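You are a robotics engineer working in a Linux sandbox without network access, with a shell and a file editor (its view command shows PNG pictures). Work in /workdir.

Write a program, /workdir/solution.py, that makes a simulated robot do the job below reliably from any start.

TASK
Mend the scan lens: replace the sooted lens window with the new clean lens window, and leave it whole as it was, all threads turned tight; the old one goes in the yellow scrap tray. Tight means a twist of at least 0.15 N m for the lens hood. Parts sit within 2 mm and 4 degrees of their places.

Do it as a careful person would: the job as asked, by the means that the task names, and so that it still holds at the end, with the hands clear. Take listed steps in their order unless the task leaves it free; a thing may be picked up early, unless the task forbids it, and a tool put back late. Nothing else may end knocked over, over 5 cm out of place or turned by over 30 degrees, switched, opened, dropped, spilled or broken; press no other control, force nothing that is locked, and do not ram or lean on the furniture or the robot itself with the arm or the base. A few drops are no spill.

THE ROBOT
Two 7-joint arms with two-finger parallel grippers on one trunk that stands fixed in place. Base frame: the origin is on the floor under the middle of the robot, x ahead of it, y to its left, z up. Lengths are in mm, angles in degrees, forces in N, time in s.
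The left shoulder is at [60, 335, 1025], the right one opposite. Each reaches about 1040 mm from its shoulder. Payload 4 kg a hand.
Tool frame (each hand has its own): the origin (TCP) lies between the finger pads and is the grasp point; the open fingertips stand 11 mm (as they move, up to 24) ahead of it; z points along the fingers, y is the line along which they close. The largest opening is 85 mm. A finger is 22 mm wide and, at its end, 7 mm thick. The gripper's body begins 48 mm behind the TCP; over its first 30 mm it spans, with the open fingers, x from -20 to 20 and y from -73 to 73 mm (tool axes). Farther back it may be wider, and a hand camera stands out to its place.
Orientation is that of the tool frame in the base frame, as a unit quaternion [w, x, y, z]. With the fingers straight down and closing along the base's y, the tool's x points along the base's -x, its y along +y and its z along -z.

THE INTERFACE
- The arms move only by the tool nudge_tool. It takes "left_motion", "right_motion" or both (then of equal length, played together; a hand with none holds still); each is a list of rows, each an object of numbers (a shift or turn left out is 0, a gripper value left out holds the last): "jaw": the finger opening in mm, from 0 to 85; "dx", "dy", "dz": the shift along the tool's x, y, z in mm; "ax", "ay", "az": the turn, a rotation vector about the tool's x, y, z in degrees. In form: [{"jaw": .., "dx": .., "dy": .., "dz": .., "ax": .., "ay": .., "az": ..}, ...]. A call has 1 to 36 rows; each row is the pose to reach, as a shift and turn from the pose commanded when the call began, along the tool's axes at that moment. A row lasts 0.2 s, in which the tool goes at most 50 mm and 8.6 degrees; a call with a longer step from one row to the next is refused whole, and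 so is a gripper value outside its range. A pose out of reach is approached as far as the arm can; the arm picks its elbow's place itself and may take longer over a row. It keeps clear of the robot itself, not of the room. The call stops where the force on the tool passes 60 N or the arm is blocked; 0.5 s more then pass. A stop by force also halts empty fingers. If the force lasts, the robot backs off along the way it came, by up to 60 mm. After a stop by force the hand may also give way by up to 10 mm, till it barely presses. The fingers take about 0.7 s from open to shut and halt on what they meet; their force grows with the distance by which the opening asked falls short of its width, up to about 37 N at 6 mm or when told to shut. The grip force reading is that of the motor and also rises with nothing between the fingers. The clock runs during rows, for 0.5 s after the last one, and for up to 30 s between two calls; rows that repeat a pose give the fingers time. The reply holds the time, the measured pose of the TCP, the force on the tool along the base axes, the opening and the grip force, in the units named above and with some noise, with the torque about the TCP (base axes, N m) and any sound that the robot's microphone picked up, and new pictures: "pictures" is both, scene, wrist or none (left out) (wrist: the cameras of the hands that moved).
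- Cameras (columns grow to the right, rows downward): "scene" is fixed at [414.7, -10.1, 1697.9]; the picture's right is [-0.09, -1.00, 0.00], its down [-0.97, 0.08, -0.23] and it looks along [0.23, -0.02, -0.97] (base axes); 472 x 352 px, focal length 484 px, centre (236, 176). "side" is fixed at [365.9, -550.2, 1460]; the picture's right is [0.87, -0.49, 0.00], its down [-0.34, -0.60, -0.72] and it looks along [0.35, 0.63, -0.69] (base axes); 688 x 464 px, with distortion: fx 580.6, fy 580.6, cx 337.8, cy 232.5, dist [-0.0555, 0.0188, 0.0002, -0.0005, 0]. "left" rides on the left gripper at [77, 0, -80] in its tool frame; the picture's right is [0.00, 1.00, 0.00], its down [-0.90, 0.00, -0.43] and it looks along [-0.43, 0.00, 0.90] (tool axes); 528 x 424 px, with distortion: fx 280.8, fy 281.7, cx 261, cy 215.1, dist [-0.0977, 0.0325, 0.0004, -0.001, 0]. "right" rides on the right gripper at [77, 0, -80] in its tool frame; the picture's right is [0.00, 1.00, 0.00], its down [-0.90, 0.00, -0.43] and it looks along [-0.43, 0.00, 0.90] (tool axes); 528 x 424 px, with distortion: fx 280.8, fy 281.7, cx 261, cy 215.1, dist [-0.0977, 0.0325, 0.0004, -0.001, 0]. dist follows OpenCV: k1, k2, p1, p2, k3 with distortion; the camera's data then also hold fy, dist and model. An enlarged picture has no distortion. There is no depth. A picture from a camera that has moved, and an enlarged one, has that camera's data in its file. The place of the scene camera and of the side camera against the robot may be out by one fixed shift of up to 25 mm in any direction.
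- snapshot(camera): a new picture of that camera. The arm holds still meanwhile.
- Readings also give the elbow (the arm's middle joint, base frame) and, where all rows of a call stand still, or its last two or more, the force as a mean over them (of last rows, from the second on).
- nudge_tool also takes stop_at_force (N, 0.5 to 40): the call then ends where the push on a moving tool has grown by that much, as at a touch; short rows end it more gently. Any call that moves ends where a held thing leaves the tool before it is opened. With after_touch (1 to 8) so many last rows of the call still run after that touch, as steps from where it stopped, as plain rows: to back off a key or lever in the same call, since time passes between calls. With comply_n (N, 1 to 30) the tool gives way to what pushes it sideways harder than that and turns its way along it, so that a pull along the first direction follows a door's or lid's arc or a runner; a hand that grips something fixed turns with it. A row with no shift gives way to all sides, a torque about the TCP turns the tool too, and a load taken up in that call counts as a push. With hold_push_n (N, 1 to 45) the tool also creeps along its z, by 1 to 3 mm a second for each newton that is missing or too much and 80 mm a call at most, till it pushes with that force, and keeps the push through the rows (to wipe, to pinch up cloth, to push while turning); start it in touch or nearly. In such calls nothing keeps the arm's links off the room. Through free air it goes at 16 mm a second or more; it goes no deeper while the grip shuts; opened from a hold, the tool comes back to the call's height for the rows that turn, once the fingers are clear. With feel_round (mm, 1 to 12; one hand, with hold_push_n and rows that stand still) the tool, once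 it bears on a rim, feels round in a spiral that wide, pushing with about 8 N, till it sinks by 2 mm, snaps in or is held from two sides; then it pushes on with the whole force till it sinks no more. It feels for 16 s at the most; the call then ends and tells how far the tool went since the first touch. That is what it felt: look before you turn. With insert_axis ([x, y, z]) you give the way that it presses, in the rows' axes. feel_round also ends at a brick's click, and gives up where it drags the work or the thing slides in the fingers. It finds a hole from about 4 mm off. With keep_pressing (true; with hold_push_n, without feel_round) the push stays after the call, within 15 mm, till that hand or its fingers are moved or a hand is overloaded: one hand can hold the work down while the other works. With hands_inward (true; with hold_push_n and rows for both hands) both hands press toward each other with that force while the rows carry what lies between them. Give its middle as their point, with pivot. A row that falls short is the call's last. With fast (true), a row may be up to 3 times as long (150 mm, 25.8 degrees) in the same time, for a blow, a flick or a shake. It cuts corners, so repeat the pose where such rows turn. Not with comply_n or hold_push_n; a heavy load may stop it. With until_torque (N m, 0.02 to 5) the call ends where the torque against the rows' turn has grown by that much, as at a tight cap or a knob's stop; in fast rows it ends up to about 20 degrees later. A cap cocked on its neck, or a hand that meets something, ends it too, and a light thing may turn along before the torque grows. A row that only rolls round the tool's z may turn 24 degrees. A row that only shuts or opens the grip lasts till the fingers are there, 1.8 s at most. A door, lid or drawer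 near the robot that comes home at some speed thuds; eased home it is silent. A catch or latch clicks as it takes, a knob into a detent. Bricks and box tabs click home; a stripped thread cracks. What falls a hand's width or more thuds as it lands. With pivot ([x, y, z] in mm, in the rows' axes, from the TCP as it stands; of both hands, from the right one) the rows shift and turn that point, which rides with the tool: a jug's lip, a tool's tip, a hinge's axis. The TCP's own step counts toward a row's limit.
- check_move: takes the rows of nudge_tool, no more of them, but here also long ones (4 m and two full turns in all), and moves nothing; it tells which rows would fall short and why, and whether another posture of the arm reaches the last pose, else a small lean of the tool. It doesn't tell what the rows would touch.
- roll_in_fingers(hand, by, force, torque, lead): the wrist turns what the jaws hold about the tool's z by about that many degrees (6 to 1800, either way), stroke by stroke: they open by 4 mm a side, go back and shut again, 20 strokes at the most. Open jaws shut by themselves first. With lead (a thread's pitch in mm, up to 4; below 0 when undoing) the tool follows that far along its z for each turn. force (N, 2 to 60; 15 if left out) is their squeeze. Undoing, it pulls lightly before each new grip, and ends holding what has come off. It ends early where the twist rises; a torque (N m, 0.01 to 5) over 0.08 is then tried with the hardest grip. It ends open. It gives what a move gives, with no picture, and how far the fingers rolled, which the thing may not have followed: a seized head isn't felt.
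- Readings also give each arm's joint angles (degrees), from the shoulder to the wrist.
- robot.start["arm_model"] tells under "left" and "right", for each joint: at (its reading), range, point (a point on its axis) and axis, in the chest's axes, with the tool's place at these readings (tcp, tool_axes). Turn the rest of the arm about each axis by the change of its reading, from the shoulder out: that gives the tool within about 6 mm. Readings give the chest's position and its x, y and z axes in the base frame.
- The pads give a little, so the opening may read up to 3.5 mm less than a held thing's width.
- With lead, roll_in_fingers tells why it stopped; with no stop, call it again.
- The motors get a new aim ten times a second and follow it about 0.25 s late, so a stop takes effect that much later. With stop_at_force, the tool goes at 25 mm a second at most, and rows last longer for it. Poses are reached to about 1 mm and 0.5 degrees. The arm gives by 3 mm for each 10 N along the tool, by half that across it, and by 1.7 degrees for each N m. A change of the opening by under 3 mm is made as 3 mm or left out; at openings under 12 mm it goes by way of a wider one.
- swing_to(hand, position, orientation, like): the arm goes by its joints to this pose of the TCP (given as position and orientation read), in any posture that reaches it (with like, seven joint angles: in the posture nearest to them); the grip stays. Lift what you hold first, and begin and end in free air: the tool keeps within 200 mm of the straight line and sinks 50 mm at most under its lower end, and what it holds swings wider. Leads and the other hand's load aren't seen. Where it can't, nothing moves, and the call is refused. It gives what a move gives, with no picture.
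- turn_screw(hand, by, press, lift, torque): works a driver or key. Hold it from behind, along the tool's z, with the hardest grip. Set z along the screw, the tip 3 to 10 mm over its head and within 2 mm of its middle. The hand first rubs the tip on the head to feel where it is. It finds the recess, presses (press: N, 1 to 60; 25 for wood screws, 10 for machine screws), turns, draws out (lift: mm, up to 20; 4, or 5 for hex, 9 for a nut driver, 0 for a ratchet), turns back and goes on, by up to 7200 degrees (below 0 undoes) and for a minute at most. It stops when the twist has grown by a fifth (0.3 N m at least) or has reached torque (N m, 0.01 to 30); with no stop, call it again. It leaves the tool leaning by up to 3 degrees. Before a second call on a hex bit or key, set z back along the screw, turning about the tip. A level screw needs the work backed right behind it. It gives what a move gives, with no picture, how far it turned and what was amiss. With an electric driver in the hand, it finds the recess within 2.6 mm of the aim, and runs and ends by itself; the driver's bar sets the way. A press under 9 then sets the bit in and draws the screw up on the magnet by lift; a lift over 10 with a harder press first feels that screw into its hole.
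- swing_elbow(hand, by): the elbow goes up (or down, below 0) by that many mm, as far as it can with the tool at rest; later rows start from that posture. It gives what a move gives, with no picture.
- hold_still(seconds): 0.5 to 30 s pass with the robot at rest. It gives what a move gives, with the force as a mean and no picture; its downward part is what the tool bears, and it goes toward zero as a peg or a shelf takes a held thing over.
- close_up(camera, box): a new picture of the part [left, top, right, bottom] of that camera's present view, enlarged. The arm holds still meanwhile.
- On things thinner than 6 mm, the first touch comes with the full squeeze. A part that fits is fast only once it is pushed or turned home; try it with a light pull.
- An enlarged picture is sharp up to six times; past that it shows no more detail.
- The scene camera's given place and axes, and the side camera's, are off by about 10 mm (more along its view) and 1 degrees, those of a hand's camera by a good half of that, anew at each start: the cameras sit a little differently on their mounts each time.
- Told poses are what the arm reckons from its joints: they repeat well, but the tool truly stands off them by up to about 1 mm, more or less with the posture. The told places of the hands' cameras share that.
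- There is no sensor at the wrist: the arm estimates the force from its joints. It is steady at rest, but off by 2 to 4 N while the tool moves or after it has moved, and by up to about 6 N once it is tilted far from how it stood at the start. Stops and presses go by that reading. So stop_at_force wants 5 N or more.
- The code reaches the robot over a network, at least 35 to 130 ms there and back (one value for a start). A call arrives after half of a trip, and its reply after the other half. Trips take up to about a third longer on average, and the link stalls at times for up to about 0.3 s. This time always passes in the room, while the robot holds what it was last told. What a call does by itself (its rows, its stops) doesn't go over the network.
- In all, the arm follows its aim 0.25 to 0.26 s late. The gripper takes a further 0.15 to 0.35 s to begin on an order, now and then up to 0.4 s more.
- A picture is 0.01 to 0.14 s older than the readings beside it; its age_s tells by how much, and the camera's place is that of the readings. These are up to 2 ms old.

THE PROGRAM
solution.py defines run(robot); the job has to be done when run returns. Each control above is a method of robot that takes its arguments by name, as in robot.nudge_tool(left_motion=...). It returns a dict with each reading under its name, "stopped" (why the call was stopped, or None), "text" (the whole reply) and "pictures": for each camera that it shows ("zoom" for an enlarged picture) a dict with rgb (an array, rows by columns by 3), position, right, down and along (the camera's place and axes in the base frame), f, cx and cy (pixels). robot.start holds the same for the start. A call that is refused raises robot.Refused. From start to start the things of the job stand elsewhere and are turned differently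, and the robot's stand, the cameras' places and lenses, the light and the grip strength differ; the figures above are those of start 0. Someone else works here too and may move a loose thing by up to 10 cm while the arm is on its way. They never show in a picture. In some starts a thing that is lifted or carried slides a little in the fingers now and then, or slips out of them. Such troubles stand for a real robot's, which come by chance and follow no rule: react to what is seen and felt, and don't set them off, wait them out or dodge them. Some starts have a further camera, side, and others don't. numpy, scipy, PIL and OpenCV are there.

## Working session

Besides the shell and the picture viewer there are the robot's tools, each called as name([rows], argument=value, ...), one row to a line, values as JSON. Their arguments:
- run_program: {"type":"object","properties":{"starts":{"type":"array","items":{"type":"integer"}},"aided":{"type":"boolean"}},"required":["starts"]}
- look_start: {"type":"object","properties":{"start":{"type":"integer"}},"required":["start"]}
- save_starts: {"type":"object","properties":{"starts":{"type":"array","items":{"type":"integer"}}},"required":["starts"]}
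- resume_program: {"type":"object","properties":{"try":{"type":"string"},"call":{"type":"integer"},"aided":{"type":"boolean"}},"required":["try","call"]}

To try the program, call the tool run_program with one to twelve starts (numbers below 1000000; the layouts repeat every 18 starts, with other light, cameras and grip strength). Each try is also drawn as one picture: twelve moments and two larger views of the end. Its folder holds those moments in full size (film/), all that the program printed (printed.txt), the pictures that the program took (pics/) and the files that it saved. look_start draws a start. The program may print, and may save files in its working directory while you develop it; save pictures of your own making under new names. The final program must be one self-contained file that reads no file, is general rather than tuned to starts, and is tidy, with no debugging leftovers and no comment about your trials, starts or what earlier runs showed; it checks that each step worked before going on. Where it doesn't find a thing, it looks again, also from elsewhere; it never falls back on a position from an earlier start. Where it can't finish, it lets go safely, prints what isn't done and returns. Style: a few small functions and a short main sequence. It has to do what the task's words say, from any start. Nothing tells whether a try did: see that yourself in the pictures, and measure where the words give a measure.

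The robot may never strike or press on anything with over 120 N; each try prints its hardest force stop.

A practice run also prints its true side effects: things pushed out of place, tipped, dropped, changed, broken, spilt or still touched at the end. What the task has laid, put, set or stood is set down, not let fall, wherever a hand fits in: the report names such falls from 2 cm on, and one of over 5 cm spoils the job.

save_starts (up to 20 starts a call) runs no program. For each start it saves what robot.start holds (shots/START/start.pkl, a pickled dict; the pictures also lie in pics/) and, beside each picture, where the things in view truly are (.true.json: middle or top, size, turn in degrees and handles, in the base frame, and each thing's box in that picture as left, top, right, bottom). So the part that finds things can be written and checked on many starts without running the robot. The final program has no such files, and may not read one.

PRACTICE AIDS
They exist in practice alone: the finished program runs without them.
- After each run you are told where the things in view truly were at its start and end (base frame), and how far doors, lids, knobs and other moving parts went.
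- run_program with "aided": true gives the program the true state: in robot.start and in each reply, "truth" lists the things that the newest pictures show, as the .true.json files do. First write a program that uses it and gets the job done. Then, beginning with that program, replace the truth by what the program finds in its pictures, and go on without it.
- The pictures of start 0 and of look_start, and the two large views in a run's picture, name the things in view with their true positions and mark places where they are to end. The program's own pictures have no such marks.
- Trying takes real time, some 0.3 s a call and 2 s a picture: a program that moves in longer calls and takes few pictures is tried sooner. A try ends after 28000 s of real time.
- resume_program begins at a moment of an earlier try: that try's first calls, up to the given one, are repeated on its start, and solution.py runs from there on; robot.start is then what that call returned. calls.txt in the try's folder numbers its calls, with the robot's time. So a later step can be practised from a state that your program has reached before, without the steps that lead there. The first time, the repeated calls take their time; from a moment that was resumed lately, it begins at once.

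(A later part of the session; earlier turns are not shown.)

```bash
cd /workdir && ls && wc -l core.py && cat core.py
```

```text
base.py
core.py
core_013.py
core_017.py
core_old.py
debug.py
dump.py
e1.py
e10.py
e11.py
e2.py
e3.py
e4.py
e5.py
e6.py
e7.py
e8.py
e9.py
ed.py
mont.py
p1.py
p2.py
p3.py
p4.py
p5.py
pics
prof.py
runs
sb.py
shape.py
shots
show.py
solution.py
start0
summ.py
t1.py
t10.py
t11.py
t12.py
t13.py
t2.py
t3.py
t4.py
t5.py
t6.py
t7.py
t8.py
t9.py
vis0.py
868 core.py
"""Replace the sooted window of a scan lens with the clean one.

All parts are round, so each is found by fitting its circular edges in a hand camera's
picture. The hand cameras are first calibrated on the lens. Units: mm, degrees, N, N m.
"""
from collections import namedtuple
from contextlib import suppress

import cv2
import numpy as np
from scipy.optimize import least_squares
from scipy.spatial.transform import Rotation

# circles: (radius, height) of the edges that show; seat: height of the part's foot over the
# bench when it rests on the lens; grip: height of the TCP over its foot when it is held.
Part = namedtuple("Part", "name radius height circles seat grip")
LENS = Part("scan lens", 60, 61, ((59.1, 15), (34, 15), (34, 37)), 0, 0)
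WHOLE = Part("scan lens", 60, 79, LENS.circles + ((27, 79.3), (16.6, 78.8)), 0, 0)
HOOD = Part("lens hood", 27, 26, ((27, 26.3), (16.6, 25.8)), 56, 27)
COLLAR = Part("window collar", 22, 14, ((22, 13.6), (14.1, 13.6)), 61, 25.5)
OLD = Part("sooted window", 18, 15, ((17.8, 15), (14.6, 15)), 56, 30.5)
NEW = OLD._replace(name="clean window")
TRAY = Part("scrap tray", 75, 26, (), 0, 0)
LOWER_EDGE = {HOOD: (26.9, 1.5), COLLAR: (22, 1.0), OLD: (18.1, 0.2), NEW: (18.1, 0.2)}

HOOD_HOME = 53          # foot of the hood over the bench when it is screwed down
THREAD_PITCH, THREAD_TURN = 1.0, 1080
TIGHT = 0.3             # twice the twist asked for, and too little to turn the lens on the bench
BOARD, TRAY_FLOOR = 6, 4
HAND_LENGTH = 310       # from the wrist to the TCP
FINGERTIP = 22          # from the TCP to the tips of the half-shut fingers
REACH = 718             # level distance from the shoulder up to which an upright hand works well
LOOKOUTS = ((560, 160), (500, 290), (630, 140))
HIGH = 1060
POSTURE = [-25, 20, -45, 80, 15, 85, 120]
SEEN = 0.66             # share of a part's edges that has to show in the picture
TOUCH = 7
UP = np.array([0.0, 0.0, 1.0])
AXIS_ENDS = np.outer((15, 79), UP)
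FLAT = np.array([1.0, 1.0, 0.0])
FINGERS_DOWN = np.diag([-1.0, 1.0, -1.0])


class Setback(Exception):
    """A step did not work."""


def turn(vector):
    return Rotation.from_rotvec(vector, degrees=True).as_matrix()


def turn_vector(matrix):
    return Rotation.from_matrix(matrix).as_rotvec(degrees=True)


def apart(a, b):
    return np.linalg.norm((a - b)[..., :2], axis=-1)


# ---------------------------------------------------------------- pictures

class View:
    """A picture with its camera, corrected by `mount` (shift and turn in the camera's axes)."""

    def __init__(self, picture, mount):
        self.picture = picture
        self.rgb = cv2.GaussianBlur(picture["rgb"].astype(np.float32), (0, 0), 1.0)
        self.remount(mount)

    def remount(self, mount):
        axes = np.column_stack([self.picture[k] for k in ("right", "down", "along")])
        self.eye = self.picture["position"] + axes @ mount[:3]
        self.axes = axes @ turn(mount[3:])
        return self

    def in_frame(self, origin, axes):
        self.eye, self.axes = (self.eye - origin) @ axes, axes.T @ self.axes
        return self

    def project(self, points):
        return to_pixels(self.picture, (points - self.eye) @ self.axes)

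    def colours(self, pixels):
        pixels = pixels.astype(np.float32)
        return cv2.remap(self.rgb, pixels[..., 0], pixels[..., 1], cv2.INTER_LINEAR,
                         borderValue=(np.nan,) * 3)

    def plan(self, points):
        """The colours at a grid of points; black outside the picture."""
        return np.nan_to_num(self.colours(self.project(points)))


def to_pixels(camera, points):
    k1, k2, p1, p2, _ = camera.get("dist", np.zeros(5))
    q = np.clip(points[..., :2] / np.maximum(points[..., 2:], 1), -3, 3)
    r2 = (q * q).sum(-1, keepdims=True)
    skew = np.array([p2, p1])
    q = q * (1 + k1 * r2 + k2 * r2 * r2 + 2 * (q @ skew)[..., None]) + skew * r2
    focal = camera["f"], camera.get("fy", camera["f"])
    return q * focal + (camera["cx"] - 0.5, camera["cy"] - 0.5)


def grid(middle, span, cell):
    steps = np.arange(-int(span / cell), int(span / cell) + 1) * cell
    x, y = np.meshgrid(steps, steps)
    return middle + np.dstack([x, y, 0 * x])


def ring(count):
    angles = np.arange(count) * 2 * np.pi / count
    return np.column_stack([np.cos(angles), np.sin(angles), 0 * angles])


def ring_scores(view, part, feet, cell):
    """For each place of the grid, how well the picture's edges run along the part's circles."""
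    total = 0
    for height in {h for _, h in part.circles}:
        plan = cv2.GaussianBlur(np.sqrt(view.plan(feet + height * UP)), (0, 0), 0.7 / cell)
        slope = cv2.Sobel(plan, -1, 1, 0) + 1j * cv2.Sobel(plan, -1, 0, 1)
        field = (slope * slope).sum(2)
        field /= np.abs(field) + 10
        for radius in (r for r, h in part.circles if h == height):
            spot = grid(np.zeros(3), radius + 3, cell) @ (1, 1j, 0)
            band = np.exp(-((np.abs(spot) - radius) / max(cell * 0.7, 0.7)) ** 2)
            kernel = band * np.exp(2j * np.angle(spot)) / band.sum()
            total = total + cv2.filter2D(field.real, -1, kernel.real)
            total = total + cv2.filter2D(field.imag, -1, kernel.imag)
    return total / len(part.circles)


def candidates(view, part, near, span, count=1):
    """The likeliest (score, foot) of the part on the level of `near`, within `span` of it."""
    cell = np.clip((span + part.radius) / 100, 0.5, 2.0)
    feet = grid(near, span + part.radius + 5, cell)
    scores = ring_scores(view, part, feet, cell) * (apart(feet, near) <= span)
    found = []
    for _ in range(count):
        best = np.unravel_index(scores.argmax(), scores.shape)
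        found.append((float(scores[best]), feet[best]))
        scores[apart(feet, feet[best]) < part.radius] = -1
    return found


def outline(part, eye, covers=()):
    """Points on the part's circles that `eye` sees past the part and the discs in `covers`."""
    points = []
    for radius, height in part.circles:
        circle = ring(120) * radius + height * UP
        walled = any(abs(r - radius) < 1 and h > height for r, h in part.circles)
        points.append(circle[ring(120) @ eye > radius] if walled else circle)
    points = np.vstack(points)
    for radius, middle in [(r, h * UP) for r, h in part.circles] + list(covers):
        share = (middle[2] - points[:, 2:]) / (eye[2] - points[:, 2:])
        hidden = (share[:, 0] > 0) & (apart(points + share * (eye - points), middle) < radius)
        points = points[~hidden]
    return points


def posed(part, points, pose):
    """The points at a pose: the foot, two tilts, and the glare that widens or thins a ring."""
    radii = np.linalg.norm(points * FLAT, axis=1, keepdims=True)
    glare = 0.5 * np.tanh(pose[5]) * np.sign(radii - part.radius + 2)
    return pose[:3] + (points + glare / radii * points * FLAT) @ turn(pose[3:] * FLAT).T


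def nearest_edges(view, part, points, pose, width):
    """The points that have an edge within `width` pixels, those edges' pixels and normals."""
    pixels = view.project(posed(part, points, pose))
    along = view.project(posed(part, points + 0.01 * np.cross(UP, points), pose)) - pixels
    normals = along[:, ::-1] * (1, -1) / np.linalg.norm(along, axis=1, keepdims=True)
    steps = np.arange(-width - 1.5, width + 1.6, 0.5)
    profile = np.sqrt(view.colours(pixels[:, None] + steps[:, None] * normals[:, None]))
    slope = np.nan_to_num(np.linalg.norm(profile[:, 4:] - profile[:, :-4], axis=2))
    steps, before, top, after = steps[3:-3], slope[:, :-2], slope[:, 1:-1], slope[:, 2:]
    strength = np.sqrt(top) * (top > before) * (top >= after) * (top > 0.4)
    sharp = strength.any(1)
    peak = (strength * np.exp(-0.5 * (steps / width) ** 2)).argmax(1)[sharp]
    before, top, after = before[sharp, peak], top[sharp, peak], after[sharp, peak]
    shift = steps[peak] + 0.25 * (before - after) / (before - 2 * top + after)
    return points[sharp], pixels[sharp] + shift[:, None] * normals[sharp], normals[sharp]


Fit = namedtuple("Fit", "foot tilt quality")


def fit(view, part, foot, unknowns=2, covers=()):
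    """Fit the first `unknowns` numbers of the pose; the quality is the share of edge seen."""
    pose = np.r_[foot, 0.0, 0.0, 0.0]
    points = outline(part, view.eye - foot, [(r, middle - foot) for r, middle in covers])

    def errors(values):
        model = view.project(posed(part, seen, np.r_[values, pose[unknowns:]]))
        return ((model - pixels) * normals).sum(1)

    for width in (10, 6, 4, 2.5, 2.5):
        seen, pixels, normals = nearest_edges(view, part, points, pose, width)
        if len(seen) < 20:
            return Fit(pose[:3], pose[3:] * FLAT, 0.0)
        result = least_squares(errors, pose[:unknowns], loss="cauchy", f_scale=width / 4)
        pose[:unknowns] = result.x
    return Fit(pose[:3], pose[3:] * FLAT, (np.abs(result.fun) < 1.2).sum() / len(points))


def locate(view, part, foot, span, depth, more_circles=()):
    """Search for the part within `span` across and `depth` in height, and fit its pose."""
    sight = foot + part.height * UP - view.eye
    levels = np.linspace(-depth, depth, 2 * int(depth * part.radius / abs(sight[2])) + 3)
    found = [candidates(view, part, foot + sight * z / sight[2], span)[0] for z in levels]
    model = part._replace(circles=part.circles + more_circles)
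    fits = [fit(view, model, foot, 5) for _, foot in sorted(found, key=lambda c: -c[0])[:5]]
    plain = max(fits, key=lambda f: f.quality)
    glaring = fit(view, model, plain.foot, 6)
    return glaring if glaring.quality > plain.quality + 0.12 else plain


def fit_mount(sights):
    """The camera's mounting error and the lens's foot that agree best with all the sights.

    A sight is a view and, in its camera's axes, the two points of the lens's axis at AXIS_ENDS.
    """
    def errors(x):
        misses = [(x[6:] + AXIS_ENDS - view.remount(x[:6]).eye) @ view.axes - ends
                  for view, ends in sights]
        return np.r_[np.ravel(np.divide(misses, (0.25, 0.25, 0.6))), x[:3] / 8, x[3:6] / 0.6]

    view, ends = sights[0]
    result = least_squares(errors, np.r_[np.zeros(6), view.eye + view.axes @ ends[0]],
                           loss="soft_l1")
    return result.x[:6], result.x[6:], np.abs(result.fun).mean()


def is_yellow(rgb):
    red, green, blue = np.moveaxis(rgb, -1, 0)
    return (red > 70) & (green > 0.62 * red) & (green < red) & (blue < 0.42 * green)


def looks_like(view, part, foot):
    """Whether the colour agrees: a red collar, a black hood, glass that is teal only if clean."""
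    radius = 3 if part in (OLD, NEW) else part.radius - 4
    red, green, _ = np.median(view.plan(foot + part.height * UP + radius * ring(24)[None])[0], 0)
    if part == COLLAR:
        return red > 1.4 * green
    if part == HOOD:
        return max(red, green) < 140
    return (green > 1.1 * red and green > 90) == (part == NEW)


def tray_in(view, near):
    """The foot of the yellow patch of the tray's size that is nearest to `near`, or None."""
    rim = grid(near + TRAY.height * UP, 450, 2)
    mask = cv2.morphologyEx(is_yellow(view.plan(rim)).astype(np.uint8), cv2.MORPH_CLOSE,
                            np.ones((5, 5), np.uint8))
    feet = []
    for contour in cv2.findContours(mask, cv2.RETR_EXTERNAL, cv2.CHAIN_APPROX_NONE)[0]:
        (column, row), sides, _ = cv2.minAreaRect(contour)
        if 92 < 2 * min(sides) < 128 and 122 < 2 * max(sides) < 158:
            feet.append(rim[round(row), round(column)] - TRAY.height * UP)
    return min(feet, key=lambda foot: apart(foot, near), default=None)


def room_on(surface, seeds):
    """For each place of a 2 mm grid, the distance to the edge of the surface with the seeds."""
    _, labels = cv2.connectedComponents(surface.astype(np.uint8), connectivity=4)
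    joined = np.isin(labels, labels[seeds & surface])
    return 2 * cv2.distanceTransform(joined.astype(np.uint8), cv2.DIST_L2, 5)


def free_room(view, places, lens, window):
    """The free room round each place: on the bare bench, and on the board with the window."""
    plan = cv2.GaussianBlur(view.plan(places), (0, 0), 0.7)
    around = (np.abs(apart(places, lens) - 85) < 15) & (plan.min(2) > 100)
    if not around.any():
        return np.zeros((2, *around.shape))
    shade = plan / np.median(plan[around], axis=0)
    light = shade.mean(2)
    rough = cv2.morphologyEx(light, cv2.MORPH_GRADIENT, np.ones((3, 3), np.uint8))
    rough = cv2.morphologyEx(rough, cv2.MORPH_CLOSE, np.ones((5, 5), np.uint8))
    bench = (light > 0.7) & (np.ptp(shade, axis=2) < 0.1) & (rough < 0.045)
    board = (light > 0.4) & (np.abs(shade[..., 2] - 0.66 * shade[..., 0]) < 0.13 * shade[..., 0])
    return room_on(bench, around), room_on(board, apart(places, window) < 35)


# ---------------------------------------------------------------- arms

class Arm:
    """One arm, moved in base coordinates. It keeps track of the pose last commanded."""

    def __init__(self, robot, name):
        self.robot, self.name = robot, name
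        self.side = 1 if name == "left" else -1
        joint = robot.start["arm_model"][name]["point"][1]
        self.shoulder = np.add(robot.start["chest position"], joint)
        self.read(robot.start)
        self.forget_aim()
        self.camera = robot.start["pictures"][name]
        self.mount, self.bench, self.part = np.zeros(6), None, None
        view = View(self.camera, self.mount)
        self.camera_place = (view.eye - self.place) @ self.axes
        self.camera_axes = self.axes.T @ view.axes

    def read(self, reply):
        self.place = np.array(reply[self.name + "_position"])
        self.axes = Rotation.from_quat(np.roll(reply[self.name + "_orientation"], -1)).as_matrix()
        self.width = reply[self.name + "_width"]
        self.wrist = self.side * reply[self.name + "_joint angles"][6]
        return reply["stopped"]

    def forget_aim(self):
        self.aim, self.aim_axes, self.readings = self.place, self.axes, 1

    def follow(self, places, axes=None, jaw=None, **options):
        """Go through the places, turning evenly to `axes`. Tells why it stopped, if it did."""
        axes = self.aim_axes if axes is None else axes
        spin = turn_vector(self.aim_axes.T @ axes)
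        rows = []
        for i, place in enumerate(places, 1):
            values = np.r_[(place - self.aim) @ self.aim_axes, spin * i / len(places)]
            rows.append(dict(zip(("dx", "dy", "dz", "ax", "ay", "az"), values.tolist())))
        if jaw is not None:
            rows[0]["jaw"] = float(jaw)
        stopped = self.read(self.robot.nudge_tool(**{self.name + "_motion": rows}, **options))
< truncated lines 373-541 >
def on_lens(cell, part):
    return apart(cell.at[part], cell.at[LENS]) < 30 and cell.at[part][2] > 40


def see_lens(cell, arm, near, covers=()):
    """Measure the lens's foot in a close-up; what sits on the lens has moved with it."""
    foot = near + arm.bench * UP
    view = arm.close_up(foot + 20 * UP, 75)
    found = fit(view, LENS, candidates(view, LENS, foot, 15)[0][1],
                covers=[(28, foot + z * UP) for z in (50, 62, 75)] + list(covers))
    if found.quality < SEEN:
        return False
    shift = found.foot * FLAT - cell.at[LENS]
    for part in [p for p in cell.at if p == LENS or on_lens(cell, p)]:
        cell.at[part] = cell.at[part] + shift
    return True


def find_lens_again(cell):
    for arm, view in cell.overviews():
        _, foot = candidates(view, LENS, cell.at[LENS] + arm.bench * UP, 150)[0]
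        if see_lens(cell, arm, foot * FLAT):
            return
    raise Setback("the scan lens was not found again")


def find_tray(cell):
    for arm, view in cell.overviews():
        foot = tray_in(view, cell.at.get(TRAY, cell.at[LENS]) + arm.bench * UP)
        if foot is not None:
            cell.at[TRAY] = foot * FLAT
            return
    raise Setback("the scrap tray was not found")


def measure(arm, part, near):
    """The part's pose in a close-up of that place, its height counted from the bench, or None."""
    foot = near + arm.bench * UP
    view = arm.close_up(foot + part.height * UP, part.radius + 22)
    found = locate(view, part, foot, 18, 10)
    # Any oval passes for a tilted part, so the more tilt, the more of its edge has to show.
    if found.quality < SEEN + np.linalg.norm(found.tilt) / 150 or abs(found.foot[2] - foot[2]) > 20:
        return None
    return found._replace(foot=found.foot - arm.bench * UP)


def find_part(cell, part):
    """Look over the bench and the lens until two views agree, which no printed likeness does."""
    others = [p for other, p in cell.at.items() if other not in (part, TRAY) and p[2] < 40]
    earlier = []
    for arm, view in cell.overviews():
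        lens, feet = cell.at[LENS] + arm.bench * UP, []
        for score, foot in (candidates(view, part, lens + BOARD / 2 * UP, 420, 10)
                            + candidates(view, part, lens + part.seat * UP, 25)):
            near = foot - arm.bench * UP
            taken = any(np.linalg.norm(near - p) < 25 for p in others)
            if score > 0.3 and not taken and looks_like(view, part, foot):
                found = measure(arm, part, near)
                feet += [found.foot] if found else []
        for foot in feet:
            if any(np.linalg.norm(foot - other) < 12 for other in earlier):
                cell.at[part] = foot
                return True
        earlier += feet
    return False


def survey(cell):
    """Calibrate both cameras; find the lens, the tray, the clean window and the bare places."""
    for arm in cell.arms:
        arm.take_posture()
    foot = None
    for arm in cell.arms:
        for _ in range(3):
            foot = calibrate(cell, arm, find_lens(cell) if foot is None else foot)
            if foot is not None:
                break
        else:
            raise Setback(f"the {arm.name} camera could not be calibrated")
    for part, height in ((HOOD, HOOD_HOME), (COLLAR, COLLAR.seat), (OLD, OLD.seat)):
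        cell.at[part] = cell.at[LENS] + height * UP
    find_tray(cell)
    if not find_part(cell, NEW):
        raise Setback("the clean window was not found")
    places = grid(cell.at[LENS], 330, 2)
    bench, board = np.max([free_room(arm.snapshot(), places + arm.bench * UP, cell.at[LENS],
                                     cell.at[NEW]) for arm in cell.arms], axis=0)
    places[board > bench] += BOARD * UP
    cell.places, cell.room = places, np.maximum(bench, board)


def free_place(cell, part, arms):
    """A bare place near the lens that these arms reach."""
    room = np.minimum(cell.room, 55)
    for other, place in cell.at.items():
        if other != part:
            room = np.minimum(room, apart(cell.places, place) - other.radius - 10)
    for arm in arms:
        room = room * (arm.distance(cell.places) < REACH - 16)
    score = room - 0.08 * apart(cell.places, cell.at[LENS])
    best = np.unravel_index(score.argmax(), score.shape)
    if room[best] < part.radius + 5:
        raise Setback(f"there is no room to put down the {part.name}")
    return cell.places[best]


# ---------------------------------------------------------------- handling

def travel(cell, arm, place, axes, below=45, jaw=None):
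    """Go over the place, low over the bench, with what is `below` the TCP clearing the lens."""
    def lowest(points):
        clear = np.clip(WHOLE.height + 4 - 1.2 * (apart(points, cell.at[LENS]) - 80), 36, 83)
        return arm.bench + clear + below

    if arm.aim[2] < lowest(arm.aim) - 2:
        arm.go(arm.aim * FLAT + lowest(arm.aim) * UP, step=10)
    above = place * FLAT + max(place[2], lowest(place)) * UP
    path = arm.line(above, axes, 25)
    path[:, 2] = np.maximum(path[:, 2], lowest(path))
    arm.go_through(path, axes, jaw)


def grip_axes(cell, arm, part, place):
    """Tool axes at which the open fingers keep farthest from the other things."""
    def room(swivel):
        finger = arm.facing(place, swivel)[:, 1] * (part.radius + 20)
        gaps = [apart(place + side * finger, p) - other.radius for other, p in cell.at.items()
                for side in (1, -1) if other != part and apart(p, place) > 20]
        return min(gaps + [30]) - 0.02 * swivel

    return arm.facing(place, max(range(50, 141, 15), key=room))


def grasp(cell, arm, part):
    """Measure the part from just above it and close the hand round it."""
    cell.clear_for(arm)
    place = cell.at[part] + (arm.bench + part.grip) * UP
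    axes = grip_axes(cell, arm, part, place)
    travel(cell, arm, place + 35 * UP, axes, jaw=2 * part.radius + 20)
    found = measure(arm, part, cell.at[part])
    if not found:
        raise Setback(f"the {part.name} is not where it was")
    cell.at[part] = found.foot
    top = found.foot + arm.bench * UP + part.height * turn(found.tilt)[:, 2]
    place = top - (part.grip - part.height) * axes[:, 2]
    arm.go(top - 27 * axes[:, 2], axes, step=15)
    arm.feel(place, 10, step=5)
    if arm.place[2] > place[2] + 2.5:
        raise Setback(f"the fingers did not get round the {part.name}")
    arm.shut_on(part)


def unscrew(arm):
    """Undo the hood until a light pull lifts it."""
    torque = TIGHT
    for _ in range(7):
        _, stopped = arm.roll(-1, torque)
        if not stopped:
            torque = TIGHT / 2
            continue
        arm.shut_on(HOOD)
        height = arm.place[2]
        arm.go(arm.aim + 5 * UP, step=1)
        if arm.place[2] > height + 2:
            return
        arm.go(arm.aim - 5 * UP, step=2)
        torque = min(1.3 * torque, 1.5 * TIGHT)
    raise Setback("the lens hood did not come off")


def ease_in(arm, rest):
    """Lower the TCP to `rest`, feeling round if the part catches on a rim. True if it got there."""
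    arm.feel(rest - 1.5 * UP, TOUCH)
    if arm.place[2] > rest[2] + 2.5 and arm.holds(arm.part):
        arm.follow([arm.aim] * 2, hold_push_n=TOUCH, feel_round=3)
        arm.forget_aim()
    return arm.place[2] <= rest[2] + 2.5


def lift_collar(cell, arm):
    """Draw the collar slowly up; if the window wedges in it and comes along, put it back."""
    top = cell.at[COLLAR] * FLAT + (arm.bench + OLD.seat + OLD.height) * UP
    for _ in range(4):
        start = arm.place
        arm.go_through(np.linspace(start, start + 40 * UP, 36))
        view = arm.close_up(top, 40)
        near_side = ring(36)[ring(36) @ (view.eye - top) > 0.8 * apart(view.eye, top)]
        if np.median(view.plan(top + (OLD.radius - 1.5) * near_side[None]).min(2)) > 60:
            return
        ease_in(arm, start)


def pick(cell, arm, part):
    grasp(cell, arm, part)
    if part == HOOD and on_lens(cell, part):
        unscrew(arm)
    arm.part = part
    if part == COLLAR and on_lens(cell, part):
        lift_collar(cell, arm)


def carry(cell, arm, place, axes):
    """Bring the held part over the place. Gives its foot as seen from the TCP, and its tilt."""
    part, hand = arm.part, axes @ FINGERS_DOWN
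    foot = -part.grip * UP
    travel(cell, arm, place + arm.bench * UP - hand @ foot, axes, part.grip)
    view = arm.close_up(arm.place + hand @ (foot + part.height * UP), part.radius + 18)
    if not arm.holds(part):
        raise Setback(f"the {part.name} slipped out of the fingers")
    view.in_frame(arm.place, arm.axes @ FINGERS_DOWN)
    found = locate(view, part, foot, 10, 10, (LOWER_EDGE[part],))
    if found.quality < SEEN or abs(found.foot[1]) > 3:
        return hand @ foot, 45
    # The fingers centre the part, so any offset toward one of them is the camera's error.
    arm.mount[0] -= found.foot[1]
    tilt = np.degrees(np.arccos(min((hand @ turn(found.tilt))[2, 2], 1)))
    return hand @ (found.foot * (1, 0, 1)), tilt


def let_go(arm, part):
    arm.part = None
    arm.jaws(2 * part.radius + 14)
    arm.go(arm.aim - 35 * arm.aim_axes[:, 2], step=12)


def set_down(cell, arm, place, axes):
    """Lower the held part until it, or else a fingertip, touches down at the place; let go."""
    part = arm.part
    foot, tilt = carry(cell, arm, place, axes)
    rest = place - foot * FLAT + (arm.bench + max(-foot[2], FINGERTIP)) * UP
    arm.feel(rest - 5 * UP, TOUCH)
    if arm.place[2] > rest[2] + 7.5 + part.radius * np.sin(np.radians(tilt)):
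        raise Setback(f"the {part.name} did not get down to its place")
    cell.at[part] = place
    let_go(arm, part)


def park(cell, arm, arms):
    """Set the held part down where these arms reach it. A place that fails is not tried again."""
    place = free_place(cell, arm.part, arms)
    try:
        set_down(cell, arm, place, grip_axes(cell, arm, arm.part, place))
    finally:
        if arm.part and arm.holds(arm.part):
            cell.room = np.minimum(cell.room, apart(cell.places, place) - 15)


def take_for(cell, part, goal):
    """Get the part into a hand that reaches the goal, by way of the bench if need be."""
    arm = cell.nearest(cell.at[part], goal)
    first, last = cell.nearest(cell.at[part]), cell.nearest(goal)
    if first is not last and max(arm.distance(cell.at[part]), arm.distance(goal)) > REACH:
        if last.distance(cell.at[part]) > REACH:
            pick(cell, first, part)
            park(cell, first, cell.arms)
        arm = last
    pick(cell, arm, part)
    return arm


def insert(cell, arm):
    """Line the held part up with the lens and lower it onto its seat."""
    part = arm.part
    foot, tilt = carry(cell, arm, cell.at[LENS], arm.facing(cell.at[LENS]))
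    if tilt > 3 or foot[2] > 4.5 - part.grip:
        raise Setback(f"the {part.name} sits askew or too deep in the fingers")
    covers = [(part.radius + 2, arm.place + foot + z * UP) for z in (0, part.height)]
    if not see_lens(cell, arm, cell.at[LENS], covers):
        raise Setback("the scan lens is not where it was")
    rest = cell.at[LENS] + (arm.bench + part.seat) * UP - foot
    arm.go(rest * FLAT + arm.aim * UP)
    if not ease_in(arm, rest):
        raise Setback(f"the {part.name} did not go onto its seat")
    cell.at[part] = cell.at[LENS] + part.seat * UP
    let_go(arm, part)


def check_seat(cell, arm, part, height):
    """See that the part sits level and centred on the lens, with its foot at that height."""
    found = see_lens(cell, arm, cell.at[LENS]) and measure(arm, part, cell.at[part])
    if (not found or apart(found.foot, cell.at[LENS]) > 2 or abs(found.foot[2] - height) > 2.5
            or np.linalg.norm(found.tilt) > 3.5):
        raise Setback(f"the {part.name} does not sit in its place")


# ---------------------------------------------------------------- the job

def take_off(cell, part):
    arm = cell.nearest(cell.at[LENS])
    if on_lens(cell, part):
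        pick(cell, arm, part)
        park(cell, arm, [arm])


def scrap(cell, part):
    find_tray(cell)
    arm = take_for(cell, part, cell.at[TRAY])
    place = cell.at[TRAY] + TRAY_FLOOR * UP
    set_down(cell, arm, place, arm.facing(place))
    found = measure(arm, part, place)
    find_tray(cell)
    if not found or apart(found.foot, cell.at[TRAY]) > 45:
        raise Setback(f"the {part.name} does not lie in the tray")


def put_on(cell, part):
    arm = take_for(cell, part, cell.at[LENS])
    insert(cell, arm)
    check_seat(cell, arm, part, part.seat)


def screw_on(cell, part):
    put_on(cell, part)
    arm = cell.nearest(cell.at[LENS])
    grasp(cell, arm, part)
    turned, stopped = 0, ""
    while not stopped and turned < 3 * THREAD_TURN:
        rolled, stopped = arm.roll(1, TIGHT)
        turned += max(rolled, 90)
    if "torque" not in stopped or turned < 0.7 * THREAD_TURN:
        raise Setback(f"the {part.name} did not get tight at the end of its thread")
    let_go(arm, part)
    check_seat(cell, arm, part, HOOD_HOME)


def free_hands(cell):
    """Put down what is still held, note where a lost part fell, and draw back."""
    for arm in cell.arms:
        if arm.part and arm.holds(arm.part):
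            park(cell, arm, [arm])
        elif arm.part:
            cell.at[arm.part], arm.part = arm.place * FLAT, None
        elif arm.place[2] < HIGH - 10:
            arm.jaws(min(arm.width + 14, 85))
        arm.rise()


def withdraw(cell, troubles):
    """End with both hands empty and drawn back; what can't be parked is set down where it is."""
    with suppress(*troubles):
        free_hands(cell)
    for arm in cell.arms:
        with suppress(*troubles):
            if arm.part:
                arm.feel(arm.aim * FLAT + (arm.bench + arm.part.grip) * UP, TOUCH, step=4)
                let_go(arm, arm.part)
            arm.rise()


def persist(cell, step, part):
    """Do the step; after a setback, free the hands, look round and begin it anew."""
    for attempt in range(8):
        try:
            if attempt:
                free_hands(cell)
                find_lens_again(cell)
                find_part(cell, part)
            return step(cell, part)
        except Setback as setback:
            print("Setback:", setback)
    raise Setback("too many setbacks")


def run(robot):
    cell, troubles = Cell(robot), (Setback, robot.Refused)
    steps = [(take_off, HOOD), (take_off, COLLAR), (scrap, OLD),
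             (put_on, NEW), (put_on, COLLAR), (screw_on, HOOD)]
    try:
        survey(cell)
        while steps:
            persist(cell, *steps[0])
            steps.pop(0)
        print("The scan lens is mended and the sooted window lies in the scrap tray.")
    except troubles as trouble:
        undone = [f"{step.__name__.replace('_', ' ')} the {part.name}" for step, part in steps]
        print(f"Stopped, as {trouble}. Not done: {', '.join(undone)}.")
    withdraw(cell, troubles)
```

```bash
cd /workdir && cat debug.py sb.py show.py ed.py summ.py
```

```text
# ======== practice-only wrapper
import pickle as _pk, time as _time, traceback as _tb
np.set_printoptions(suppress=True, precision=2, linewidth=200)
_log = open('log.txt', 'w'); _S = dict(n=0, t=0, truth={}, pics=[], fits=[], quiet=0, stack=[])
def _say(*a): print(f"[{_S['n']} {_S['t']:.0f}s]", *a, file=_log, flush=True)
_NAMES = {'scan lens':'scan lens','lens hood':'lens hood','window collar':'window collar','sooted window':'sooted lens window','clean window':'clean lens window','scrap tray':'yellow scrap tray','board':'lens parts board'}
class _Robot:
    def __init__(s, r): s.r = r; s.start = r.start; s.Refused = r.Refused; s.note(r.start); s.last = r.start
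    def note(s, rep):
        for t in rep.get('truth', []):
            if t['name'] in _NAMES.values():
                o = _S['truth'].get(t['name'])
                if o is None or np.abs(np.subtract(o['centre'], t['centre'])).max() > 1.5 or abs(o['tilt']-t['tilt']) > 1:
                    _say('      TRUE', t['name'], t['centre'], 'tilt', t['tilt'], 'yaw', t['yaw'])
                _S['truth'][t['name']] = t
    def __getattr__(s, name):
        def call(**k):
            try: rep = getattr(s.r, name)(**k)
            except Exception as e:
                _say('REFUSED', name, e); raise
            _S['n'] += 1; _S['t'] = rep.get('clock', _S['t'])
            if 'clock' in rep: s.last = rep
            h = k.get('hand') or ('left' if 'left_motion' in k else 'right' if 'right_motion' in k else None)
            if h and h+'_position' in rep:
                ex = [l[:230].replace('the force on the tool changed by as much as was asked','FORCE').split('; the commanded pose')[0] for l in rep['text'].split('\n') if not l.startswith(('left_','right_','chest','clock','left joints','right joints'))]
                R = Rotation.from_quat(np.roll(rep[h+'_orientation'], -1)).as_matrix()
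                _say('    .', name[:5], h[0], {a: b for a, b in k.items() if not a.endswith('motion') and a != 'hand'} or '', rep[h+'_position'], 'z', np.degrees(R[:2, 2]).round(1), 'w', rep[h+'_width'], 'F', rep[h+'_contact_force'], 'j', rep[h+'_joint angles'][3], rep[h+'_joint angles'][6], *ex)
            for c, p in rep.get('pictures', {}).items():
                cam = k.get('camera', c)
                p['id'] = _S['n']
                q = {a: b for a, b in p.items() if a != 'rgb'}
                q.update(png=cv2.imencode('.png', p['rgb'])[1], cam=cam, stack=list(_S['stack']), tp=s.last.get(cam+'_position'), tq=s.last.get(cam+'_orientation'), truth=rep.get('truth'))
                _S['pics'].append(q)
            s.note(rep)
            return rep
        return call
def _short(a):
    if isinstance(a, Part): return a.name + ('+' if a is WHOLE else '')
    if isinstance(a, Arm): return a.name
    if isinstance(a, View): return f"pic{a.picture.get('id')}"
    if isinstance(a, Cell): return ''
    if isinstance(a, np.ndarray): return str(a) if a.size < 8 else ''
    if isinstance(a, (tuple, list)): return '(' + ' '.join(map(_short, a)) + ')'
    if isinstance(a, (float, np.floating)): return f'{a:.2f}'
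    return str(a)
def _wrap(name, enter=False, hush=False):
    if name not in globals(): return
    f = globals()[name]
    def g(*a, **k):
        txt = name + ' ' + ' '.join(map(_short, a[:4] if name in ('fit','locate') else a))
        if enter: _say(txt)
        _S['quiet'] += hush; _S['stack'].append(name)
        try: r = f(*a, **k)
        except Setback as e:
            if not getattr(e, 'told', 0): _say('SETBACK in', name, ':', e); e.told = 1
            raise
        finally: _S['quiet'] -= hush; _S['stack'].pop()
        if not _S['quiet'] and (r is not None or not enter):
            more = ''
            if name in ('fit','locate'):
                t = _S['truth'].get(_NAMES.get(a[1].name))
                if t: more = f"err {r.foot - np.r_[t['centre'][:2], t['foot_top_z'][0]]}"
                _S['fits'].append(dict(pic=a[0].picture.get('id'), eye=a[0].eye, axes=a[0].axes, part=_short(a[1]), obj=tuple(a[1]), args=a[2:], kw=k, res=tuple(r), stack=list(_S['stack'])))
            _say('  ', name if enter or name == 'fit_mount' else txt, '->', _short(r), more)
        return r
    g.__name__ = name; globals()[name] = g
for _n in 'survey calibrate find_lens find_lens_again find_tray find_part grasp set_down insert park take_off scrap put_on screw_on unscrew free_hands take_for lift_collar ease_in withdraw check_seat'.split(): _wrap(_n, True)
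for _n in 'fit tray_in looks_like carry free_place'.split(): _wrap(_n)
_wrap('fit_mount', hush=True); _wrap('locate', hush=True)
_run = run
def run(robot):
    t0 = _time.time()
    try: _run(_Robot(robot))
    except Exception: _say(_tb.format_exc()); raise
    finally:
        _say('END real', round(_time.time()-t0))
        _pk.dump(dict(pics=_S['pics'], fits=_S['fits']), open('data.pkl', 'wb'))
import sys,re
# show context round setbacks
b,a=int(sys.argv[1]),int(sys.argv[2])
def sh(l):
    l=re.sub(r' j [-\d.]+ ',' j7 ',l); l=re.sub(r' +',' ',l).replace("{'stop_at_force': ","{").replace('[ ','[').replace(' ]',']').replace('. nudge','.')
    return l[:230].rstrip()
for r in sys.argv[3:]:
    r,_,lim=r.partition(':')
    L=open(f'runs/{r}/log.txt').read().split('\n'); print('==',r); last=-1
    idx=[i for i,l in enumerate(L) if 'SETBACK' in l]
    if lim: idx=[idx[int(k)] for k in lim.split(',')]
    for i in idx:
        if i-b>last: print('  ...')
        for j in range(max(i-b,last+1),min(i+a+1,len(L))):
            if 'looks_like' not in L[j] or 'True' in L[j]: print(sh(L[j]))
            last=j
import sys, pickle, numpy as np, cv2
from PIL import Image
import core
from core import *
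from mont import mont
np.set_printoptions(suppress=True, precision=2, linewidth=200)
PARTS={'scan lens':LENS,'scan lens+':WHOLE,'lens hood':HOOD,'window collar':COLLAR,'sooted window':OLD,'clean window':NEW}
def load(run):
    d=pickle.load(open(f'runs/{run}/data.pkl','rb'))
    P={p['id']:p for p in d['pics']}
    return P,d['fits']
def view(P,f):
    p=dict(P[f['pic']]); p['rgb']=cv2.imdecode(p['png'],1)
    v=View(p,np.zeros(6)); v.eye=f['eye']; v.axes=f['axes']; return v
def draw(v,part=None,res=None,gamma=1,txt='',col=(0,255,0),im=None):
    if im is None: im=(255*(v.picture['rgb']/255.)**gamma).astype(np.uint8).copy()
    if part is not None:
        T=turn(res[1]); pts=outline(part,(v.eye-res[0])@T)
        for u in v.project(res[0]+pts@T.T)[::2]: cv2.circle(im,(int(round(u[0])),int(round(u[1]))),1,col,-1)
    cv2.putText(im,txt,(5,20),0,0.7,(255,255,0),2)
    return im
if __name__=='__main__':
    ims=[]
    for a in sys.argv[2:]:
        if '_' in a: P,F=load(a); continue
        i=int(a); fs=[f for f in F if f['pic']==i]
        if fs: f=fs[-1]; ims.append(Image.fromarray(draw(view(P,f),f.get('obj') and Part(*f['obj']) or PARTS[f['part']],f['res'],0.7,a)))
        else: ims.append(Image.fromarray(cv2.imdecode(P[i]['png'],1)))
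    n=int(sys.argv[1]); w=1500//n
    mont(ims,'/tmp/m.png',n,w,w if len(ims)>n or n>2 else w*424//528)
import re
class Ed:
    def __init__(s,f='core.py'): s.f=f; s.s=open(f).read()
    def rep(s,a,b):
        assert s.s.count(a)==1,(s.s.count(a),a); s.s=s.s.replace(a,b)
    def fn(s,name,body):
        m=re.search(r'^def %s\(.*?(?=\n\n\n|\Z)'%name,s.s,re.S|re.M); assert m,name
        body=body.strip('\n')
        s.s=s.s[:m.start()]+body+(s.s[m.end():] if body else s.s[m.end()+3:])
        if not s.s.endswith('\n'): s.s+='\n'
    def meth(s,name,body):
        m=re.search(r'^    def %s\(.*?(?=\n\n    def |\n\n\n)'%name,s.s,re.S|re.M); assert m,name
        body=body.strip('\n')
        s.s=s.s[:m.start()]+body+(s.s[m.end():] if body else s.s[m.end()+2:])
    def save(s): open(s.f,'w').write(s.s)
import sys,glob,re
for d in sorted(glob.glob(f'runs/{sys.argv[1]}_start*'),key=lambda s:int(s.split('start')[1])):
    try: L=open(d+'/log.txt').read()
    except FileNotFoundError: continue
    ev=re.findall(r'\[(\d+) \d+s\] SETBACK in (\w+) : (.*)',L)
    print(d[5:],L.strip().split('\n')[-1],'| slips',L.count('left the tool'),'reach',L.count('out of reach'),'feel',L.count('feel_round'),'rolls',re.findall(r'rolled: (-?\d+)',L),'lift',len(re.findall(r'fit pic\d+ sooted',L)),[f'{a}:{b}:{c[4:]}' for a,b,c in ev])
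```

```bash
cd /workdir && sed -n 295,545p core.py
```

```text
        self.camera = robot.start["pictures"][name]
        self.mount, self.bench, self.part = np.zeros(6), None, None
        view = View(self.camera, self.mount)
        self.camera_place = (view.eye - self.place) @ self.axes
        self.camera_axes = self.axes.T @ view.axes

    def read(self, reply):
        self.place = np.array(reply[self.name + "_position"])
        self.axes = Rotation.from_quat(np.roll(reply[self.name + "_orientation"], -1)).as_matrix()
        self.width = reply[self.name + "_width"]
        self.wrist = self.side * reply[self.name + "_joint angles"][6]
        return reply["stopped"]

    def forget_aim(self):
        self.aim, self.aim_axes, self.readings = self.place, self.axes, 1

    def follow(self, places, axes=None, jaw=None, **options):
        """Go through the places, turning evenly to `axes`. Tells why it stopped, if it did."""
        axes = self.aim_axes if axes is None else axes
        spin = turn_vector(self.aim_axes.T @ axes)
        rows = []
        for i, place in enumerate(places, 1):
            values = np.r_[(place - self.aim) @ self.aim_axes, spin * i / len(places)]
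            rows.append(dict(zip(("dx", "dy", "dz", "ax", "ay", "az"), values.tolist())))
        if jaw is not None:
            rows[0]["jaw"] = float(jaw)
        stopped = self.read(self.robot.nudge_tool(**{self.name + "_motion": rows}, **options))
        way = places[-1] - self.aim
        if stopped:
            way = way * ((self.place - self.aim) @ way) / max(way @ way, 1e-6)
        self.aim, self.aim_axes = self.aim + way, axes
        # The measured pose scatters about the commanded one, so their mean difference is drift.
        miss, twist = self.place - self.aim, turn_vector(self.axes @ axes.T)
        if np.linalg.norm(miss) > 6 or np.linalg.norm(twist) > 2.5:
            self.forget_aim()
        elif not options and np.linalg.norm(way) > 3:
            self.readings = min(self.readings + 1, 8)
            self.aim = self.aim + miss / self.readings
            self.aim_axes = turn(twist / self.readings) @ axes
        return stopped

    def line(self, place, axes, step):
        angle = 0 if axes is None else np.linalg.norm(turn_vector(self.aim_axes.T @ axes))
        count = int(max(np.linalg.norm(place - self.aim) / step, angle / 8)) + 1
        return np.linspace(self.aim, place, min(count, 36) + 1)[1:]

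    def go(self, place, axes=None, jaw=None, step=40, slack=8):
        self.go_through(self.line(place, axes, step), axes, jaw, slack)

    def go_through(self, places, axes=None, jaw=None, slack=8):
        stopped = self.follow(places, axes, jaw)
        if stopped or np.linalg.norm(self.place - places[-1]) > slack:
            raise Setback(stopped or f"the {self.name} arm did not get to its place")

    def feel(self, place, force, step=2.0):
        """Go slowly toward the place until the hand meets something."""
        self.follow(self.line(place, None, step), stop_at_force=force)

    def jaws(self, opening):
        self.follow([self.aim], jaw=opening)

    def holds(self, part):
        return abs(self.width - 2 * part.radius) < 4

    def shut_on(self, part):
        self.jaws(2 * part.radius - 14)
        if not self.holds(part):
            raise Setback(f"the fingers missed the {part.name}")

    def roll(self, sense, torque):
        """Screw on (sense 1) or off (-1) for a while, then unwind. Tells how far, and the stop."""
        axis, axes, wrist = self.aim * FLAT, self.aim_axes, self.wrist
        reply = self.robot.roll_in_fingers(hand=self.name, by=1800 * sense, force=25,
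                                           torque=torque, lead=THREAD_PITCH * sense)
        stopped = self.read(reply) or ""
        self.forget_aim()
        self.jaws(2 * HOOD.radius + 14)
        place = axis + self.place * UP
        for angle in np.linspace(self.wrist - wrist, 0, 3):
            self.go(place, axes @ turn(angle * UP))
        if "nothing" in stopped:
            raise Setback("the fingers lost the lens hood")
        return reply["fingers rolled"], stopped

    def distance(self, place):
        return apart(place, self.shoulder)

    def facing(self, place, swivel=50, lean=0):
        """Tool axes for work at a place: leaning outward, the camera `swivel` off the near side."""
        out = place - self.shoulder
        heading = turn(UP * np.degrees(np.arctan2(out[1], out[0])))
        leaning = turn([0, -lean - self.lean_for(place), 0])
        return heading @ leaning @ turn(UP * self.side * swivel) @ FINGERS_DOWN

    def lean_for(self, place):
        """The lean that brings a place out of upright reach well within reach."""
        excess = self.distance(place) - REACH
        return np.degrees(np.arcsin(min((excess + 20) / HAND_LENGTH, 0.7))) if excess > 0 else 0

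    def rise(self, x=430, y=380):
        """Go up out of the other arm's way, or to a lookout."""
        place = np.array([x, self.side * y, HIGH])
        if np.linalg.norm(place - self.place) > 10:
            if self.bench is not None and self.place[2] < self.bench + 110:
                self.go(self.aim * FLAT + (self.bench + 120) * UP, step=20)
            self.go(place, turn(UP * self.side * y / 12) @ FINGERS_DOWN)

    def take_posture(self):
        """High over the bench, swing into the posture that leaves every joint room to work."""
        for x, y in ((500, 290), (450, 380)):
            place = np.array([x, self.side * y, HIGH + 50.0])
            self.follow(self.line(place, None, 40))
            orientation = np.roll(Rotation.from_matrix(self.facing(place)).as_quat(), 1)
            with suppress(self.robot.Refused):
                self.read(self.robot.swing_to(hand=self.name, position=place.tolist(),
                                              orientation=orientation.tolist(), like=POSTURE))
                break
        self.forget_aim()

    def settle(self):
        self.read(self.robot.hold_still(seconds=0.5))

    def snapshot(self):
        return View(self.robot.snapshot(camera=self.name)["pictures"][self.name], self.mount)

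    def close_up(self, place, radius):
        """An enlarged picture of what lies within `radius` of the place."""
        self.settle()
        point = ((place - self.place) @ self.axes - self.camera_place) @ self.camera_axes
        point = (point - self.mount[:3]) @ turn(self.mount[3:])
        size = np.array(self.camera["rgb"].shape[1::-1])
        half = np.clip(radius * self.camera["f"] / max(point[2], 1), 36, size[1] / 2)
        middle = np.clip(to_pixels(self.camera, point), half, size - half)
        box = np.r_[middle - half, middle + half].round().astype(int).tolist()
        return View(self.robot.close_up(camera=self.name, box=box)["pictures"]["zoom"], self.mount)


# ---------------------------------------------------------------- finding things

class Cell:
    """The two arms and where each thing's foot was last seen, its height counted from the bench."""

    def __init__(self, robot):
        self.arms = [Arm(robot, "left"), Arm(robot, "right")]
        self.at = {}

    def nearest(self, *places):
        return min(self.arms, key=lambda arm: max(arm.distance(p) for p in places))

    def clear_for(self, arm):
        for other in self.arms:
            if other is not arm:
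                other.rise()

    def overviews(self):
        """(arm, picture) from one lookout after the other."""
        for x, y in LOOKOUTS:
            for arm in sorted(self.arms, key=lambda a: a.place[2]):
                arm.rise(x, y)
            for arm in self.arms:
                yield arm, arm.snapshot()


def find_lens(cell):
    """The rough foot of the whole lens; its size in the picture gives the bench's height."""
    for arm, view in cell.overviews():
        middle = (arm.place + (80, 0, 0)) * FLAT
        found = [candidates(view, WHOLE, middle + z * UP, 320)[0] for z in range(660, 830, 15)]
        score, foot = max(found, key=lambda c: c[0])
        if score > 0.35:
            result = locate(arm.close_up(foot + 40 * UP, 85), WHOLE, foot, 15, 35)
            if result.quality > SEEN:
                return result.foot
    raise Setback("the scan lens was not found")


def calibrate(cell, arm, foot):
    """Look at the lens from several sides to learn how the hand's camera really sits."""
    cell.clear_for(arm)
    sights, mount = [], arm.mount
    for lean, swivel, distance in ((20, 50, 190), (0, 50, 95), (0, 130, 95), (0, 210, 95),
                                   (22, 210, 100)):
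        axes = arm.facing(foot, swivel, lean)
        arm.go(foot + 45 * UP - distance * axes[:, 2], axes, jaw=85, slack=40)
        view = arm.close_up(foot + 40 * UP, 75).remount(mount)
        found = locate(view, WHOLE, foot, 30, 25)
        if found.quality < SEEN:
            return None
        sights.append((view, (found.foot + AXIS_ENDS @ turn(found.tilt).T - view.eye) @ view.axes))
        mount, foot, error = fit_mount(sights)
        if error > 2:
            return None
    arm.mount, arm.bench = mount, foot[2]
    cell.at[LENS] = foot * FLAT
    return foot


def on_lens(cell, part):
    return apart(cell.at[part], cell.at[LENS]) < 30 and cell.at[part][2] > 40


def see_lens(cell, arm, near, covers=()):
    """Measure the lens's foot in a close-up; what sits on the lens has moved with it."""
    foot = near + arm.bench * UP
    view = arm.close_up(foot + 20 * UP, 75)
    found = fit(view, LENS, candidates(view, LENS, foot, 15)[0][1],
                covers=[(28, foot + z * UP) for z in (50, 62, 75)] + list(covers))
    if found.quality < SEEN:
        return False
    shift = found.foot * FLAT - cell.at[LENS]
    for part in [p for p in cell.at if p == LENS or on_lens(cell, p)]:
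        cell.at[part] = cell.at[part] + shift
    return True


def find_lens_again(cell):
    for arm, view in cell.overviews():
        _, foot = candidates(view, LENS, cell.at[LENS] + arm.bench * UP, 150)[0]
        if see_lens(cell, arm, foot * FLAT):
            return
    raise Setback("the scan lens was not found again")


def find_tray(cell):
    for arm, view in cell.overviews():
        foot = tray_in(view, cell.at.get(TRAY, cell.at[LENS]) + arm.bench * UP)
        if foot is not None:
            cell.at[TRAY] = foot * FLAT
            return
    raise Setback("the scrap tray was not found")


def measure(arm, part, near):
    """The part's pose in a close-up of that place, its height counted from the bench, or None."""
    foot = near + arm.bench * UP
    view = arm.close_up(foot + part.height * UP, part.radius + 22)
    found = locate(view, part, foot, 18, 10)
    # Any oval passes for a tilted part, so the more tilt, the more of its edge has to show.
    if found.quality < SEEN + np.linalg.norm(found.tilt) / 150 or abs(found.foot[2] - foot[2]) > 20:
        return None
    return found._replace(foot=found.foot - arm.bench * UP)


def find_part(cell, part):
    """Look over the bench and the lens until two views agree, which no printed likeness does."""
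    others = [p for other, p in cell.at.items() if other not in (part, TRAY) and p[2] < 40]
    earlier = []
    for arm, view in cell.overviews():
        lens, feet = cell.at[LENS] + arm.bench * UP, []
        for score, foot in (candidates(view, part, lens + BOARD / 2 * UP, 420, 10)
                            + candidates(view, part, lens + part.seat * UP, 25)):
```

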